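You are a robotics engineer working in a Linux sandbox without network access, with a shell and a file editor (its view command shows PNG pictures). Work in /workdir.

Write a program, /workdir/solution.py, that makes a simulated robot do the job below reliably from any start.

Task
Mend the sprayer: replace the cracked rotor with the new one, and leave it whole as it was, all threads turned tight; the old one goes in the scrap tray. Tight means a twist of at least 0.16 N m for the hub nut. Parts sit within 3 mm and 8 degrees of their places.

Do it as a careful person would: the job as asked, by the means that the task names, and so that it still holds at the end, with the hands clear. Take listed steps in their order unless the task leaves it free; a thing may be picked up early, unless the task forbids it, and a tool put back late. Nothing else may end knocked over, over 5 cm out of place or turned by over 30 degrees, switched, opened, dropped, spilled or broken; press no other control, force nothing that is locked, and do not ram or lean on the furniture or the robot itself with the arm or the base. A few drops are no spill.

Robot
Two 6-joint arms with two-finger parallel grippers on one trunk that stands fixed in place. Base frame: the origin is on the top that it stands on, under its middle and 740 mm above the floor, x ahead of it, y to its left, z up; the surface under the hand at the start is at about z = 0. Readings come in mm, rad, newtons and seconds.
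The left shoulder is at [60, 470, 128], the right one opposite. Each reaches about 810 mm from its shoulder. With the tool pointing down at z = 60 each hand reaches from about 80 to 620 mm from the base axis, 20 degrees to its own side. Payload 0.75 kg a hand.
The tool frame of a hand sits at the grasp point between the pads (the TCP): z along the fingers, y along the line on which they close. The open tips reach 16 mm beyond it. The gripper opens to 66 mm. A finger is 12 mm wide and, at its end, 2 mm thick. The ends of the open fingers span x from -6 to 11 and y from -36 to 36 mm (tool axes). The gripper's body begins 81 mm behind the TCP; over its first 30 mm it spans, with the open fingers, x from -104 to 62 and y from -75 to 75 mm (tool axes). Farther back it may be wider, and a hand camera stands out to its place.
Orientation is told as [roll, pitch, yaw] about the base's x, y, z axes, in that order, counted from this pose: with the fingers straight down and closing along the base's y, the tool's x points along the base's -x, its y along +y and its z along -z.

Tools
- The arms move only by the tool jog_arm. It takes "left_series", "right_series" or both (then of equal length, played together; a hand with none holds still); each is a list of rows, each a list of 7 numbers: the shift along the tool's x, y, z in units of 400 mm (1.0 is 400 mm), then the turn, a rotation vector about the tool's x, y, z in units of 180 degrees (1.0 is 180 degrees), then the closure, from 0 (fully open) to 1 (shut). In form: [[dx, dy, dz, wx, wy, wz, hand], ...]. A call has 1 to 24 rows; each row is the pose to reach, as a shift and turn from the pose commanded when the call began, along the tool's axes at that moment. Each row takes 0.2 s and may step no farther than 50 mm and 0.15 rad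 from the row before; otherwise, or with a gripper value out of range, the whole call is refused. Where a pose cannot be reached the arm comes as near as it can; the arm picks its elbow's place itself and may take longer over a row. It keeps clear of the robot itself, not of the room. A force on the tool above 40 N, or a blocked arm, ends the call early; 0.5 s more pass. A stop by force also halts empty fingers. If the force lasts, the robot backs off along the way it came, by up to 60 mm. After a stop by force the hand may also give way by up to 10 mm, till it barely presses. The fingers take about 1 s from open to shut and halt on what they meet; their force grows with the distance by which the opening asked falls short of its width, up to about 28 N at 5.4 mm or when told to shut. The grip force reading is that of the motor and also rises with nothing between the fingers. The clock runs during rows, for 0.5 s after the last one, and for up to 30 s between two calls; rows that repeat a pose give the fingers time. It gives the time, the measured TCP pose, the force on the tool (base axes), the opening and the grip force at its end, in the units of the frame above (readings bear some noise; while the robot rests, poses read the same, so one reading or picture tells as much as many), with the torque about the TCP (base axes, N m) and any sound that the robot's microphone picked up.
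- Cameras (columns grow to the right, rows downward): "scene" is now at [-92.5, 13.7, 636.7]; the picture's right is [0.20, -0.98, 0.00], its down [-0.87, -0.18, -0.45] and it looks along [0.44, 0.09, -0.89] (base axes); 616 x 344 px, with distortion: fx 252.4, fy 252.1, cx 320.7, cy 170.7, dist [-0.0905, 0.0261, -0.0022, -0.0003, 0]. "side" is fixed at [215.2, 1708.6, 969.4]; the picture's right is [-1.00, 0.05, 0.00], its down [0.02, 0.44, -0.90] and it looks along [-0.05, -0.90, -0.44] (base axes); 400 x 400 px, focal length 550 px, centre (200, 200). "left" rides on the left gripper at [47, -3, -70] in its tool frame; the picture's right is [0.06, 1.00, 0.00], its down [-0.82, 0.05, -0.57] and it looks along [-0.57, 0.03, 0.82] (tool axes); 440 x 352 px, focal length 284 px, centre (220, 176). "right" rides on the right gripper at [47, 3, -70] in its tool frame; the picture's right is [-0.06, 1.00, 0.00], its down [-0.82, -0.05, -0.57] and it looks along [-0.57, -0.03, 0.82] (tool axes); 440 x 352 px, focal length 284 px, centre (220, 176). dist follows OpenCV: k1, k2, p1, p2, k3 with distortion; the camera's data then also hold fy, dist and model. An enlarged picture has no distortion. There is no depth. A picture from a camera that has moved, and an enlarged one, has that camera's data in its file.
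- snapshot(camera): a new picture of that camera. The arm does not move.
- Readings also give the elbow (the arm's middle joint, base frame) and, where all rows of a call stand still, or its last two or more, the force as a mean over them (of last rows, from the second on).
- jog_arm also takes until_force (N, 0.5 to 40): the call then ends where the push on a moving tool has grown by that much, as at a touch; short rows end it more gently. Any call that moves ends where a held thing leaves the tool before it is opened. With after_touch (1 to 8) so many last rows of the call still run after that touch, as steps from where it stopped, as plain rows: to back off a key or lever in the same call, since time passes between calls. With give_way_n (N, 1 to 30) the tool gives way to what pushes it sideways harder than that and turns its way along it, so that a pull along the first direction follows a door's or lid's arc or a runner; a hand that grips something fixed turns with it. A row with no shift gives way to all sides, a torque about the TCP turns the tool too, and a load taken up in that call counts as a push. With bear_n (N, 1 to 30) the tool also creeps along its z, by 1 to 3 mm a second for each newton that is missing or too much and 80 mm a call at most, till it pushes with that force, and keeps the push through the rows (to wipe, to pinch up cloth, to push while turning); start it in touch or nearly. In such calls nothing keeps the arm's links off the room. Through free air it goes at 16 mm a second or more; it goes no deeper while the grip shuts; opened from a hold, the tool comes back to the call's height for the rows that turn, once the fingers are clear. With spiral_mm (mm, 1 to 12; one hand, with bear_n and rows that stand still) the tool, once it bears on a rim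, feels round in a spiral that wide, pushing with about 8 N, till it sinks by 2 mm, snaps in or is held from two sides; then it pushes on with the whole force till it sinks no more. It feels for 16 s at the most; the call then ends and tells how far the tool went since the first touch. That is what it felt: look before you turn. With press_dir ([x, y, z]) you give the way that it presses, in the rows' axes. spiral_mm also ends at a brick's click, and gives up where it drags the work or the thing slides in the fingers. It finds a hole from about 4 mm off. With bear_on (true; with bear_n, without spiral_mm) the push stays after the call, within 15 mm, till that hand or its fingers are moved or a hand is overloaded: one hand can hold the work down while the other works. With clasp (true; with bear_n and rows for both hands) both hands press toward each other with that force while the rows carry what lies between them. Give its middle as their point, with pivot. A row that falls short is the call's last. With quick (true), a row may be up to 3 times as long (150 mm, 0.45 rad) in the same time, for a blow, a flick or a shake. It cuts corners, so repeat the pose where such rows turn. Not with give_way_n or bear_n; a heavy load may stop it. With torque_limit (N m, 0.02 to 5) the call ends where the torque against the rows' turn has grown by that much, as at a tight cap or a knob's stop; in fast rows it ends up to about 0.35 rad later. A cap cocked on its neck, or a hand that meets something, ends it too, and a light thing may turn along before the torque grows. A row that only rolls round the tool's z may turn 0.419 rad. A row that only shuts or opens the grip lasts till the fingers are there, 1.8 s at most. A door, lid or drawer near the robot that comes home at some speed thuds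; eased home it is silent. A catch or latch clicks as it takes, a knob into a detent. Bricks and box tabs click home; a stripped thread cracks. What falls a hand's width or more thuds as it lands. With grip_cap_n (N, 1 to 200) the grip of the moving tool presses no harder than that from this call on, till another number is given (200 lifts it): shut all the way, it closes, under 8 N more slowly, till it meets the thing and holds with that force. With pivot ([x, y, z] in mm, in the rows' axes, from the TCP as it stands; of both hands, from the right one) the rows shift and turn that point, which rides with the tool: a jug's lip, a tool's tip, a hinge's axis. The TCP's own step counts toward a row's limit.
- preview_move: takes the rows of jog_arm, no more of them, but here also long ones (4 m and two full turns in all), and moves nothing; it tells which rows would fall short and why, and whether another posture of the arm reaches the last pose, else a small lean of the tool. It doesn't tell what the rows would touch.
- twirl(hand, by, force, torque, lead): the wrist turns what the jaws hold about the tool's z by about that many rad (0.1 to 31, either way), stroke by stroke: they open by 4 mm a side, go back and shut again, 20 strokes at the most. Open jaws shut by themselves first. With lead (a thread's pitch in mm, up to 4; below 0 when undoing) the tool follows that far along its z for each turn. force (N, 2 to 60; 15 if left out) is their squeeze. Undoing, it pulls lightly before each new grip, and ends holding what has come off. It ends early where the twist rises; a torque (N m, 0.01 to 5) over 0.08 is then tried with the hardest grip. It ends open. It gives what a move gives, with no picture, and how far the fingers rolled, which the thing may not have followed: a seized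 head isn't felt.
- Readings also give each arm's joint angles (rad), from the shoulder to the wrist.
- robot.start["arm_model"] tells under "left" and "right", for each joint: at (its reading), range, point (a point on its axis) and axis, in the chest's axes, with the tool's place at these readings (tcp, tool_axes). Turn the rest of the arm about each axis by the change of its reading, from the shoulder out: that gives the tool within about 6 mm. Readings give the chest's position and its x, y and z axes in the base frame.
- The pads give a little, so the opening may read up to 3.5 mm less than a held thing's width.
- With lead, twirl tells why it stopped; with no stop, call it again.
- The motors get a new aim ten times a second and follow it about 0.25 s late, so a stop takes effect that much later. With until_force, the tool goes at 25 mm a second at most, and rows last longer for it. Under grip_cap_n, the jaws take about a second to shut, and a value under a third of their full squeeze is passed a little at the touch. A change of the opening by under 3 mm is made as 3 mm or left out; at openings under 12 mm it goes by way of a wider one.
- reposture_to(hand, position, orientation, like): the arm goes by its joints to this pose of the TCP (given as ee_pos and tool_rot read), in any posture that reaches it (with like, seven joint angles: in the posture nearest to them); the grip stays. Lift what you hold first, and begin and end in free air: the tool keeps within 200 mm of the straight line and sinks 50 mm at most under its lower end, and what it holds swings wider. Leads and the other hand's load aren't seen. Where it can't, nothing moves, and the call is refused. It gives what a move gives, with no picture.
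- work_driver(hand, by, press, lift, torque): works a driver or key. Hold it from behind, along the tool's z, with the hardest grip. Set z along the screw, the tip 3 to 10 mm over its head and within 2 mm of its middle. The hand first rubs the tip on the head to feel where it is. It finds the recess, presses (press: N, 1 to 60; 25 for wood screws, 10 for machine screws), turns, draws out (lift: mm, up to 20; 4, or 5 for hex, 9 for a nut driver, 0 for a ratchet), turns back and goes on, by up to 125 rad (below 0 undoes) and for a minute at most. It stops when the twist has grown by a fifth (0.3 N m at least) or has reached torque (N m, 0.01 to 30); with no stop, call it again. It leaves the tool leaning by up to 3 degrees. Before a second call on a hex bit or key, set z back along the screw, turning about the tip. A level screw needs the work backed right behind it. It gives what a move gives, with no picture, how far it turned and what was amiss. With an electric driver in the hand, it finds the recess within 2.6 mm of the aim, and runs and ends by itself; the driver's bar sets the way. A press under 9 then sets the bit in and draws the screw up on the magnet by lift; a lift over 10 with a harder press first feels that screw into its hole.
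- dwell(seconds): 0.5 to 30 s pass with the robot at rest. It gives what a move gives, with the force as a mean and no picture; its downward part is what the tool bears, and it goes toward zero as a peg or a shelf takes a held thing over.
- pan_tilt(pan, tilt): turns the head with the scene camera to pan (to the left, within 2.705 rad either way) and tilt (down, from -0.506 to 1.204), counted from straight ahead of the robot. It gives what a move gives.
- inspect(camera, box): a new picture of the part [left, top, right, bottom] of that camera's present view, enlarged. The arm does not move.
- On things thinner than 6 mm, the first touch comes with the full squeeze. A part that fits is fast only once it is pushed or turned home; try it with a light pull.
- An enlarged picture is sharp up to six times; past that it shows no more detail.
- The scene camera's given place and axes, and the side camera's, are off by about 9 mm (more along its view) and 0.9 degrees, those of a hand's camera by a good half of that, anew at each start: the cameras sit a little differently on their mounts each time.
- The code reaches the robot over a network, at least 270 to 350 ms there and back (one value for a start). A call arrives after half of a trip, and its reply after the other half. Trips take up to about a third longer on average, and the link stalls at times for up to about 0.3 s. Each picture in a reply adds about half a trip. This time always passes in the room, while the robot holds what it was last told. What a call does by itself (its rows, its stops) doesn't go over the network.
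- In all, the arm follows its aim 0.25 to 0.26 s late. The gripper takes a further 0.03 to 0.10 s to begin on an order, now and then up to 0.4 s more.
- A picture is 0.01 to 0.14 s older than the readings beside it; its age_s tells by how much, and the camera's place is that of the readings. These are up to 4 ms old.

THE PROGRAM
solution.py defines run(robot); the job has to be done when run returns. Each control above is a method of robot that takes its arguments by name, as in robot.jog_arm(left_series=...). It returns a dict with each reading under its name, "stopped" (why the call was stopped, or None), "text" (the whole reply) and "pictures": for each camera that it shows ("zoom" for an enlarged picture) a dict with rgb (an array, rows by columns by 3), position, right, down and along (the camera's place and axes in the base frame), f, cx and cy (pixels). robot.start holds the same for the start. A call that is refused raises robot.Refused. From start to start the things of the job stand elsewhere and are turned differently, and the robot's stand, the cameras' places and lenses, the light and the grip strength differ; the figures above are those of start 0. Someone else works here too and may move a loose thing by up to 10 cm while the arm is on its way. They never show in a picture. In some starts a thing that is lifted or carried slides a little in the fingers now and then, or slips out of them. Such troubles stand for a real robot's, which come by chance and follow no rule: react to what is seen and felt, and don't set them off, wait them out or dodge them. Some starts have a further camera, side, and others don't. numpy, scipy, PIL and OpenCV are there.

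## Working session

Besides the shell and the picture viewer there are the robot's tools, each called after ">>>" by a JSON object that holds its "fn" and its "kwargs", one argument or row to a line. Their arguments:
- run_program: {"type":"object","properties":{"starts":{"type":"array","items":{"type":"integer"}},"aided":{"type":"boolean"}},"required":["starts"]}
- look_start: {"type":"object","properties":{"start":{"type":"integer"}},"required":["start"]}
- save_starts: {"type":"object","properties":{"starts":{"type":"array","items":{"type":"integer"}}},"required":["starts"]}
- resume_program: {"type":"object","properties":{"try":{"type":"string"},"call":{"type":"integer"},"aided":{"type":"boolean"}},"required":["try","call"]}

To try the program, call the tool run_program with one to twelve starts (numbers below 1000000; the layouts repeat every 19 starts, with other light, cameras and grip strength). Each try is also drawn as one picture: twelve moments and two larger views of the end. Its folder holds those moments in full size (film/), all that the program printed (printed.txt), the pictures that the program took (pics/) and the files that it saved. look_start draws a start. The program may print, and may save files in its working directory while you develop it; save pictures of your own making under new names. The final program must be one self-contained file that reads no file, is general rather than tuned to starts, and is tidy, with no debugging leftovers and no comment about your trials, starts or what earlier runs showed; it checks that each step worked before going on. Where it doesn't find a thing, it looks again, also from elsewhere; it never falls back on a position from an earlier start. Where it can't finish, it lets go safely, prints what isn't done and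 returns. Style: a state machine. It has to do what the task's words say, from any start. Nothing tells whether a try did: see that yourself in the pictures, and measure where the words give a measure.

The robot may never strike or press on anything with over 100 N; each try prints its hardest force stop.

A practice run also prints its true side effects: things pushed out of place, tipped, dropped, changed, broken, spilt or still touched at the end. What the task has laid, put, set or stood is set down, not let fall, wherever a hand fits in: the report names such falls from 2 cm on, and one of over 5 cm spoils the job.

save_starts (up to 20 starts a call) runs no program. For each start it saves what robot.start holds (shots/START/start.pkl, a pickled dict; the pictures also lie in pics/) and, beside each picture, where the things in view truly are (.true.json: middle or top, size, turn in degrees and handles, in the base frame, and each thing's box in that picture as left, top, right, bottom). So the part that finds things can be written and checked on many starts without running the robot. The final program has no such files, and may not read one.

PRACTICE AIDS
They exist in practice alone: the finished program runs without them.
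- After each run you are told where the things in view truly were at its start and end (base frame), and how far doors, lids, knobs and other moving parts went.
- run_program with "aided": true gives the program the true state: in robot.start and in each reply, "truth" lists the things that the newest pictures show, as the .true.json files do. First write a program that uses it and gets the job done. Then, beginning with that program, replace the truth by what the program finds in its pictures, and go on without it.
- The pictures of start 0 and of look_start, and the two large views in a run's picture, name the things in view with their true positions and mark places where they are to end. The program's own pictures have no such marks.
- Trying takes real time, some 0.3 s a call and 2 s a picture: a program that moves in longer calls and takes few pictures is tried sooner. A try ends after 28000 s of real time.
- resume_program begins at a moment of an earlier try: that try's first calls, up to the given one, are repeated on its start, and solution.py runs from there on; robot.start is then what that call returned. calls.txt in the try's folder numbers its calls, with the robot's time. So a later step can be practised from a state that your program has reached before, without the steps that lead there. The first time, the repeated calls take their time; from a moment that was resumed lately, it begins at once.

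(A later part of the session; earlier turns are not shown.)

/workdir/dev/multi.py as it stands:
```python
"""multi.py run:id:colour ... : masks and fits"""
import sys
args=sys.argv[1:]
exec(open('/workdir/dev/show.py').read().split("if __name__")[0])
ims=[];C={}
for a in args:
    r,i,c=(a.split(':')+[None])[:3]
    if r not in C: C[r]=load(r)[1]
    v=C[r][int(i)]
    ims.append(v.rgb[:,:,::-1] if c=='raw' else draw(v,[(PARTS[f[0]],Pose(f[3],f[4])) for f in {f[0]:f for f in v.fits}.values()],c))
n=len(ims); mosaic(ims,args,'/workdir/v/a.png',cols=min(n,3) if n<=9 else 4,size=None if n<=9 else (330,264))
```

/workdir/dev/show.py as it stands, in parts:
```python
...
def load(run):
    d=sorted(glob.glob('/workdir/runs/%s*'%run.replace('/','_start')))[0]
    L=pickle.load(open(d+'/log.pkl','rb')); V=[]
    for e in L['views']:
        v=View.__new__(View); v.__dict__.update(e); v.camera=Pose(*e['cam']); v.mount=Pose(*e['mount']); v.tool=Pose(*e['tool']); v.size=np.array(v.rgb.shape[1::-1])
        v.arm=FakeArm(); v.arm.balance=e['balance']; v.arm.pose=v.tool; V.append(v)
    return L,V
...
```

```bash
cd /workdir && python - <<'EOF'
import pickle
o=pickle.load(open('runs/019_start0/prev.pkl','rb'))
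seen=0
for x,y,h,n,t in o:
    if 'every row' in t and seen: continue
    seen+=1
    if seen in (1,2,3,14,30,36,37,38,39,40) or 'body' not in t: print(x,y,round(h,2),n,repr(t[:600]))
EOF
```

```text
20 250 0.0 8 'every row is in reach'
20 330 0.0 8 "left hand would fall short: row 6, 7, 8 (row 6: the arm would meet the robot's body; short by 25.0 mm and 0.0 rad; no clear posture reaches the last pose from here)"
20 330 0.79 9 "left hand would fall short: row 8, 9 (row 8: the arm would meet the robot's body; short by 13.0 mm and 0.0 rad; no clear posture reaches the last pose from here; it does with the tool turned by [0.262, 0.0, 0.0] rad about the base axes)"
20 370 1.57 11 'left hand would fall short: row 7, 8, 9, 10, 11 (row 7: joint 6 at its end (1 is at the shoulder); short by 4.0 mm and 0.454 rad; no clear posture reaches the last pose from here)'
20 370 4.71 7 "left hand would fall short: row 5, 6, 7 (row 5: the arm would meet the robot's body; short by 30.0 mm and 0.0 rad; no clear posture reaches the last pose from here)"
120 330 0.79 9 "left hand would fall short: row 8, 9 (row 8: the arm would meet the robot's body; short by 13.0 mm and 0.0 rad; no clear posture reaches the last pose from here; it does with the tool turned by [0.367, 0.367, 0.0] rad about the base axes)"
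120 370 1.57 11 "left hand would fall short: row 9, 10, 11 (row 9: the arm would meet the robot's body; short by 16.0 mm and 0.0 rad; no clear posture reaches the last pose from here)"
120 370 3.14 8 "left hand would fall short: row 6, 7, 8 (row 6: the arm would meet the robot's body; short by 19.0 mm and 0.0 rad; no clear posture reaches the last pose from here)"
120 370 3.93 6 "left hand would fall short: row 4, 5, 6 (row 4: the arm would meet the robot's body; short by 28.0 mm and 0.0 rad; no clear posture reaches the last pose from here)"
120 370 4.71 6 "left hand would fall short: row 4, 5, 6 (row 4: the arm would meet the robot's body; short by 28.0 mm and 0.0 rad; no clear posture reaches the last pose from here)"
120 370 5.5 6 "left hand would fall short: row 4, 5, 6 (row 4: the arm would meet the robot's body; short by 23.0 mm and 0.0 rad; no clear posture reaches the last pose from here)"
270 370 2.36 12 'left hand would fall short: row 7, 8, 9, 10, 11, 12 (row 7: joint 6 at its end (1 is at the shoulder); short by 4.0 mm and 0.855 rad; another posture of the arm reaches the last pose)'
```

```bash
cd /workdir && for s in 19 20 21 24 25 26 30 32 33 36; do echo == $s; grep -E "fit v[0-9]+ new rotor" runs/017_start$s/trace.txt | sed -E 's/ +/ /g; s/\[ /[/g' | tail -4 | cut -c1-170; done; grep -E "fit v[0-9]+ hub nut" runs/017_start26/trace.txt | tail -14 | sed -E 's/ +/ /g; s/\[ /[/g' | cut -c1-170
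```

```text
== 19
 fit v50 new rotor [203. 49. 113.4] h90 t(0.1 -0.0) edged 0.85 fill 0.93 spill 0.13 play 0.1 hold [4.3 -1.1 20.3] TRUE [198.0, 49.0, 124.0] y90.0 t1
 fit v51 new rotor [204.1 50.1 75.3] h90 t(-0.5 0.0) edged 0.83 fill 0.98 spill 0.24 play 0.2 hold [4.6 -0.2 19.9] TRUE [199.0, 50.0, 86.0] y90.0 t1
 fit v52 new rotor [204. 50.2 75.4] h-90 t(-0.0 -0.2) edged 0.94 fill 0.98 spill 0.21 play 0.3 TRUE [199.0, 50.0, 86.0] y90.0 t0
 fit v77 new rotor [204. 50.4 76.1] h-90 t(0.1 0.1) edged 1.00 fill 0.94 spill 0.20 play 0.5 TRUE [199.0, 50.0, 86.0] y90.0 t0
== 20
 fit v48 new rotor [392.9 48.8 128.2] h90 t(0.3 -0.4) edged 0.88 fill 0.94 spill 0.11 play 0.1 hold [2.5 -1. 20.1] TRUE [398.0, 51.0, 139.0] y90.0 t1
 fit v49 new rotor [394.1 47.1 114.6] h90 t(0.1 0.2) edged 0.88 fill 0.93 spill 0.12 play 0.1 hold [2.1 -0.7 20.9] TRUE [399.0, 49.0, 125.0] y90.0 t1
 fit v50 new rotor [393.4 47.1 75.6] h90 t(-0.4 0.3) edged 0.89 fill 0.97 spill 0.20 play 0.2 hold [2.4 -0.6 21.2] TRUE [398.0, 49.0, 86.0] y90.0 t1
 fit v51 new rotor [393.3 47.5 76.3] h-91 t(0.2 0.1) edged 0.97 fill 0.98 spill 0.08 play 0.3 TRUE [398.0, 49.0, 86.0] y90.0 t0
== 21
 fit v50 new rotor [202.4 51. 75.9] h90 t(-0.1 0.2) edged 0.81 fill 0.98 spill 0.30 play 0.3 hold [2.5 0.2 19.8] TRUE [199.0, 50.0, 86.0] y-90.0 t0
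 fit v51 new rotor [202.5 51.3 76.5] h-91 t(0.1 0.1) edged 0.97 fill 0.99 spill 0.30 play 0.3 TRUE [199.0, 50.0, 86.0] y-90.0 t0
 fit v78 new rotor [202.4 51.5 77.4] h-91 t(0.1 0.3) edged 0.99 fill 0.97 spill 0.27 play 0.5 TRUE [199.0, 50.0, 86.0] y-90.0 t0
 fit v79 new rotor [202.4 51.6 77.5] h-91 t(0.1 0.3) edged 0.99 fill 0.97 spill 0.26 play 0.5 TRUE [199.0, 50.0, 86.0] y-90.0 t0
== 24
 fit v47 new rotor [288.3 45.9 131.4] h90 t(0.1 -0.2) edged 0.80 fill 0.92 spill 0.12 play 0.1 hold [3.4 0. 20.1] TRUE [298.0, 50.0, 142.0] y90.0 t1
 fit v48 new rotor [288.1 45.9 112.7] h89 t(0.2 -0.3) edged 0.85 fill 0.91 spill 0.14 play 0.1 hold [3.4 0.2 20.3] TRUE [298.0, 50.0, 123.0] y90.0 t1
 fit v49 new rotor [288.4 46.8 75.7] h89 t(0.1 -0.3) edged 0.85 fill 0.97 spill 0.18 play 0.2 hold [3.6 0.5 20. ] TRUE [298.0, 51.0, 86.0] y90.0 t1
 fit v50 new rotor [288.5 47. 75.9] h-91 t(0.1 -0.0) edged 0.94 fill 0.98 spill 0.21 play 0.3 TRUE [298.0, 51.0, 86.0] y90.0 t0
== 25
 fit v47 new rotor [306.9 49.1 131.7] h89 t(-0.2 0.1) edged 0.73 fill 0.90 spill 0.11 play 0.1 hold [2.6 -0.3 20.5] TRUE [298.0, 49.0, 142.0] y-90.0 t0
 fit v48 new rotor [306.2 49.6 112.3] h89 t(-0.2 -0.4) edged 0.76 fill 0.92 spill 0.12 play 0.1 hold [2.5 -0.3 21.8] TRUE [298.0, 50.0, 122.0] y-90.0 t0
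 fit v49 new rotor [306.5 50.6 75.5] h89 t(-0.7 0.1) edged 0.82 fill 0.95 spill 0.23 play 0.2 hold [2.7 -0.1 20.2] TRUE [298.0, 51.0, 86.0] y-90.0 t0
 fit v50 new rotor [306.4 51. 76.1] h-91 t(-0.0 0.1) edged 0.92 fill 0.98 spill 0.18 play 0.2 TRUE [298.0, 51.0, 86.0] y-90.0 t0
== 26
 fit v51 new rotor [251.4 49.8 129.7] h90 t(0.2 -0.0) edged 0.83 fill 0.91 spill 0.13 play 0.1 hold [4.3 0.7 21.9] TRUE [248.0, 50.0, 140.0] y-90.0 t0
 fit v52 new rotor [250.9 50. 114.7] h90 t(-0.1 -0.1) edged 0.83 fill 0.89 spill 0.11 play 0.1 hold [4.1 0.5 21.7] TRUE [248.0, 50.0, 125.0] y-90.0 t1
 fit v53 new rotor [250.8 51. 75.5] h86 t(0.7 -0.3) edged 0.86 fill 0.92 spill 0.19 play 0.1 hold [4.2 0.8 24.4] TRUE [248.0, 51.0, 86.0] y-94.0 t0
 fit v54 new rotor [251.1 51.2 75.6] h-94 t(-0.0 -0.1) edged 0.93 fill 0.98 spill 0.26 play 0.2 TRUE [248.0, 51.0, 86.0] y-94.0 t0
== 30
 fit v48 new rotor [197.5 47.5 111.4] h90 t(0.7 1.0) edged 0.76 fill 0.90 spill 0.25 play 0.2 hold [-3.8 -0.5 19.1] TRUE [198.0, 50.0, 122.0] y90.0 t1
 fit v49 new rotor [198.1 46.8 75.5] h90 t(-0.1 0.4) edged 0.89 fill 0.95 spill 0.39 play 0.2 hold [-3.6 -0.6 18.8] TRUE [198.0, 49.0, 86.0] y90.0 t0
 fit v50 new rotor [198. 47. 76.1] h-90 t(0.1 0.1) edged 0.90 fill 0.97 spill 0.34 play 0.4 TRUE [198.0, 49.0, 86.0] y90.0 t0
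 fit v78 new rotor [198. 47.4 76.6] h-91 t(0.1 0.4) edged 0.97 fill 0.96 spill 0.23 play 0.5 TRUE [198.0, 49.0, 86.0] y90.0 t0
== 32
 fit v49 new rotor [299.4 42.7 129.9] h89 t(-0.3 0.0) edged 0.75 fill 0.91 spill 0.23 play 0.2 hold [-0.1 1. 20.4] TRUE [298.0, 50.0, 141.0] y-91.0 t1
 fit v50 new rotor [299.9 43.3 114.7] h89 t(-0.1 0.1) edged 0.77 fill 0.92 spill 0.30 play 0.2 hold [0.3 0.5 20.1] TRUE [298.0, 50.0, 125.0] y-91.0 t1
 fit v51 new rotor [300.8 42.7 75.6] h90 t(-0.4 0.5) edged 0.89 fill 0.88 spill 0.31 play 0.3 hold [0.5 0.8 19.8] TRUE [299.0, 50.0, 86.0] y-90.0 t0
 fit v52 new rotor [300.6 42.8 76.3] h-90 t(0.1 -0.1) edged 0.96 fill 0.97 spill 0.30 play 0.4 TRUE [299.0, 50.0, 86.0] y-90.0 t0
== 33
 fit v47 new rotor [299.4 53.1 132.5] h90 t(-0.2 0.0) edged 0.77 fill 0.96 spill 0.25 play 0.1 hold [2.3 0.3 20.3] TRUE [297.0, 50.0, 143.0] y90.0 t1
 fit v48 new rotor [299.4 54.5 111.7] h90 t(0.3 -0.5) edged 0.83 fill 0.94 spill 0.15 play 0.1 hold [2.2 0. 20.1] TRUE [297.0, 51.0, 122.0] y90.0 t1
 fit v49 new rotor [299.3 54.3 75.3] h90 t(0.5 -0.2) edged 0.90 fill 0.98 spill 0.32 play 0.2 hold [2.2 0. 20.1] TRUE [297.0, 51.0, 86.0] y90.0 t0
 fit v50 new rotor [299.4 54.6 75.8] h-90 t(-0.1 -0.0) edged 0.93 fill 0.98 spill 0.21 play 0.3 TRUE [297.0, 51.0, 86.0] y90.0 t0
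== 36
 fit v62 new rotor [394.1 54.4 112.3] h90 t(0.1 -0.5) edged 0.85 fill 0.92 spill 0.11 play 0.2 hold [2.9 0. 19. ] TRUE [399.0, 52.0, 123.0] y90.0 t1
 fit v63 new rotor [393.5 52.1 75.4] h90 t(-0.4 0.3) edged 0.85 fill 0.96 spill 0.21 play 0.3 hold [3.1 -0. 19.1] TRUE [398.0, 49.0, 86.0] y90.0 t1
 fit v64 new rotor [393.6 52.3 75.8] h-90 t(0.2 0.1) edged 0.97 fill 0.97 spill 0.06 play 0.4 TRUE [398.0, 49.0, 86.0] y90.0 t0
 fit v90 new rotor [393.6 52.4 76.2] h-90 t(-0.0 0.3) edged 0.97 fill 0.96 spill 0.14 play 0.6 TRUE [398.0, 49.0, 86.0] y90.0 t0
 fit v69 hub nut [251. 49.3 130.7] h59 t(-0.1 0.2) edged 0.86 fill 0.98 spill 0.09 play 0.1 hold [-0.4 2.2 22.5] TRUE [248.0, 49.0, 145.0] y119.0 t0
 fit v70 hub nut [250.8 49.9 127.3] h59 t(-0.1 -0.2) edged 0.86 fill 0.98 spill 0.08 play 0.1 hold [0.1 1.7 22.7] TRUE [248.0, 50.0, 141.0] y119.0 t0
 fit v71 hub nut [251.2 50. 117.9] h60 t(-0.6 0.0) edged 0.85 fill 0.99 spill 0.10 play 0.1 hold [0.3 1.9 22.8] TRUE [248.0, 50.0, 132.0] y121.0 t0
 fit v72 hub nut [251.6 50.1 116.6] h123 t(-0.2 0.1) edged 0.95 fill 0.99 spill 0.00 play 0.1 TRUE [248.0, 50.0, 131.0] y-177.0 t0
 fit v73 hub nut [251.6 50.1 115.4] h128 t(-0.1 0.4) edged 0.93 fill 0.99 spill 0.00 play 0.1 TRUE [248.0, 50.0, 129.0] y-112.0 t0
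 fit v74 hub nut [251.5 50.1 114.1] h133 t(-0.2 0.3) edged 0.94 fill 0.99 spill 0.00 play 0.1 TRUE [248.0, 50.0, 128.0] y-46.0 t0
 fit v75 hub nut [251.4 50.1 112.9] h139 t(-0.1 0.4) edged 0.93 fill 0.99 spill 0.00 play 0.1 TRUE [248.0, 50.0, 127.0] y20.0 t0
 fit v76 hub nut [251.5 50. 111.6] h147 t(0.0 0.2) edged 0.94 fill 0.99 spill 0.00 play 0.1 TRUE [248.0, 50.0, 126.0] y87.0 t0
 fit v77 hub nut [251.4 50. 110.4] h156 t(0.3 0.3) edged 0.94 fill 0.99 spill 0.00 play 0.1 TRUE [248.0, 50.0, 125.0] y156.0 t0
 fit v78 hub nut [251.5 50. 109.2] h163 t(0.2 0.3) edged 0.94 fill 0.99 spill 0.00 play 0.1 TRUE [248.0, 50.0, 123.0] y-136.0 t0
 fit v79 hub nut [251.1 53.1 113.7] h-0 t(0.5 -0.0) edged 0.66 fill 0.91 spill 0.45 play 0.2 TRUE [248.0, 50.0, 123.0] y120.0 t0
 fit v79 hub nut [251.3 52.1 112.2] h-0 t(0.2 0.0) edged 0.46 fill 0.94 spill 0.44 play 0.3 TRUE [248.0, 50.0, 123.0] y120.0 t0
 fit v80 hub nut [251.3 52.8 113.6] h0 t(0.3 0.1) edged 0.56 fill 0.92 spill 0.44 play 0.2 TRUE [248.0, 50.0, 123.0] y120.0 t0
 fit v80 hub nut [251.4 53. 113.8] h0 t(0.4 -0.0) edged 0.62 fill 0.91 spill 0.44 play 0.2 TRUE [248.0, 50.0, 123.0] y120.0 t0
```

```bash
cd /workdir && python dev/multi.py 017/26:20:raw 017/26:16:raw 017/26:17:raw 017/26:42:raw 017/26:52:raw 017/26:60:raw; python - <<'EOF'
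import json,glob
for f in glob.glob('/workdir/shots/0/pics/*scene*.true.json'):
    print(open(f).read()[:1800])
EOF
```

```text
{"time_s": 0.0, "things": [{"name": "new rotor", "centre": [204.0, 319.0, 11.0], "size": [260.0, 52.0, 22.0], "yaw": 64.0, "tilt": 0, "foot_top_z": [0.0, 22.0], "box": [203, 132, 270, 186]}, {"name": "thrust ring", "centre": [198.0, 50.0, 103.0], "size": [42.0, 42.0, 11.0], "yaw": -90.0, "tilt": 0, "foot_top_z": [97.0, 108.0], "box": [319, 159, 336, 171]}, {"name": "hub nut", "centre": [198.0, 50.0, 123.0], "size": [39.0, 39.0, 28.0], "yaw": -90.0, "tilt": 0, "foot_top_z": [109.0, 137.0], "box": [320, 148, 336, 167]}, {"name": "cracked rotor", "centre": [198.0, 50.0, 86.0], "size": [260.0, 52.0, 22.0], "yaw": -90.0, "tilt": 0, "foot_top_z": [75.0, 97.0], "box": [276, 151, 379, 180]}, {"name": "wash scrap tray", "top": [185.0, -268.0, 4.0], "size": [324.0, 114.0], "yaw": -11.0}, {"name": "leaflet", "centre": [430.0, 59.0, 133.0], "size": [420.0, 193.0, 265.0], "yaw": -90.0, "tilt": 0, "foot_top_z": [0.0, 265.0], "box": [265, 17, 436, 150]}, {"name": "scrap tray", "centre": [185.0, -268.0, 18.0], "size": [330.0, 120.0, 35.0], "yaw": -11.0, "tilt": 0, "foot_top_z": [0.0, 35.0], "box": [404, 145, 475, 273]}]}
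```

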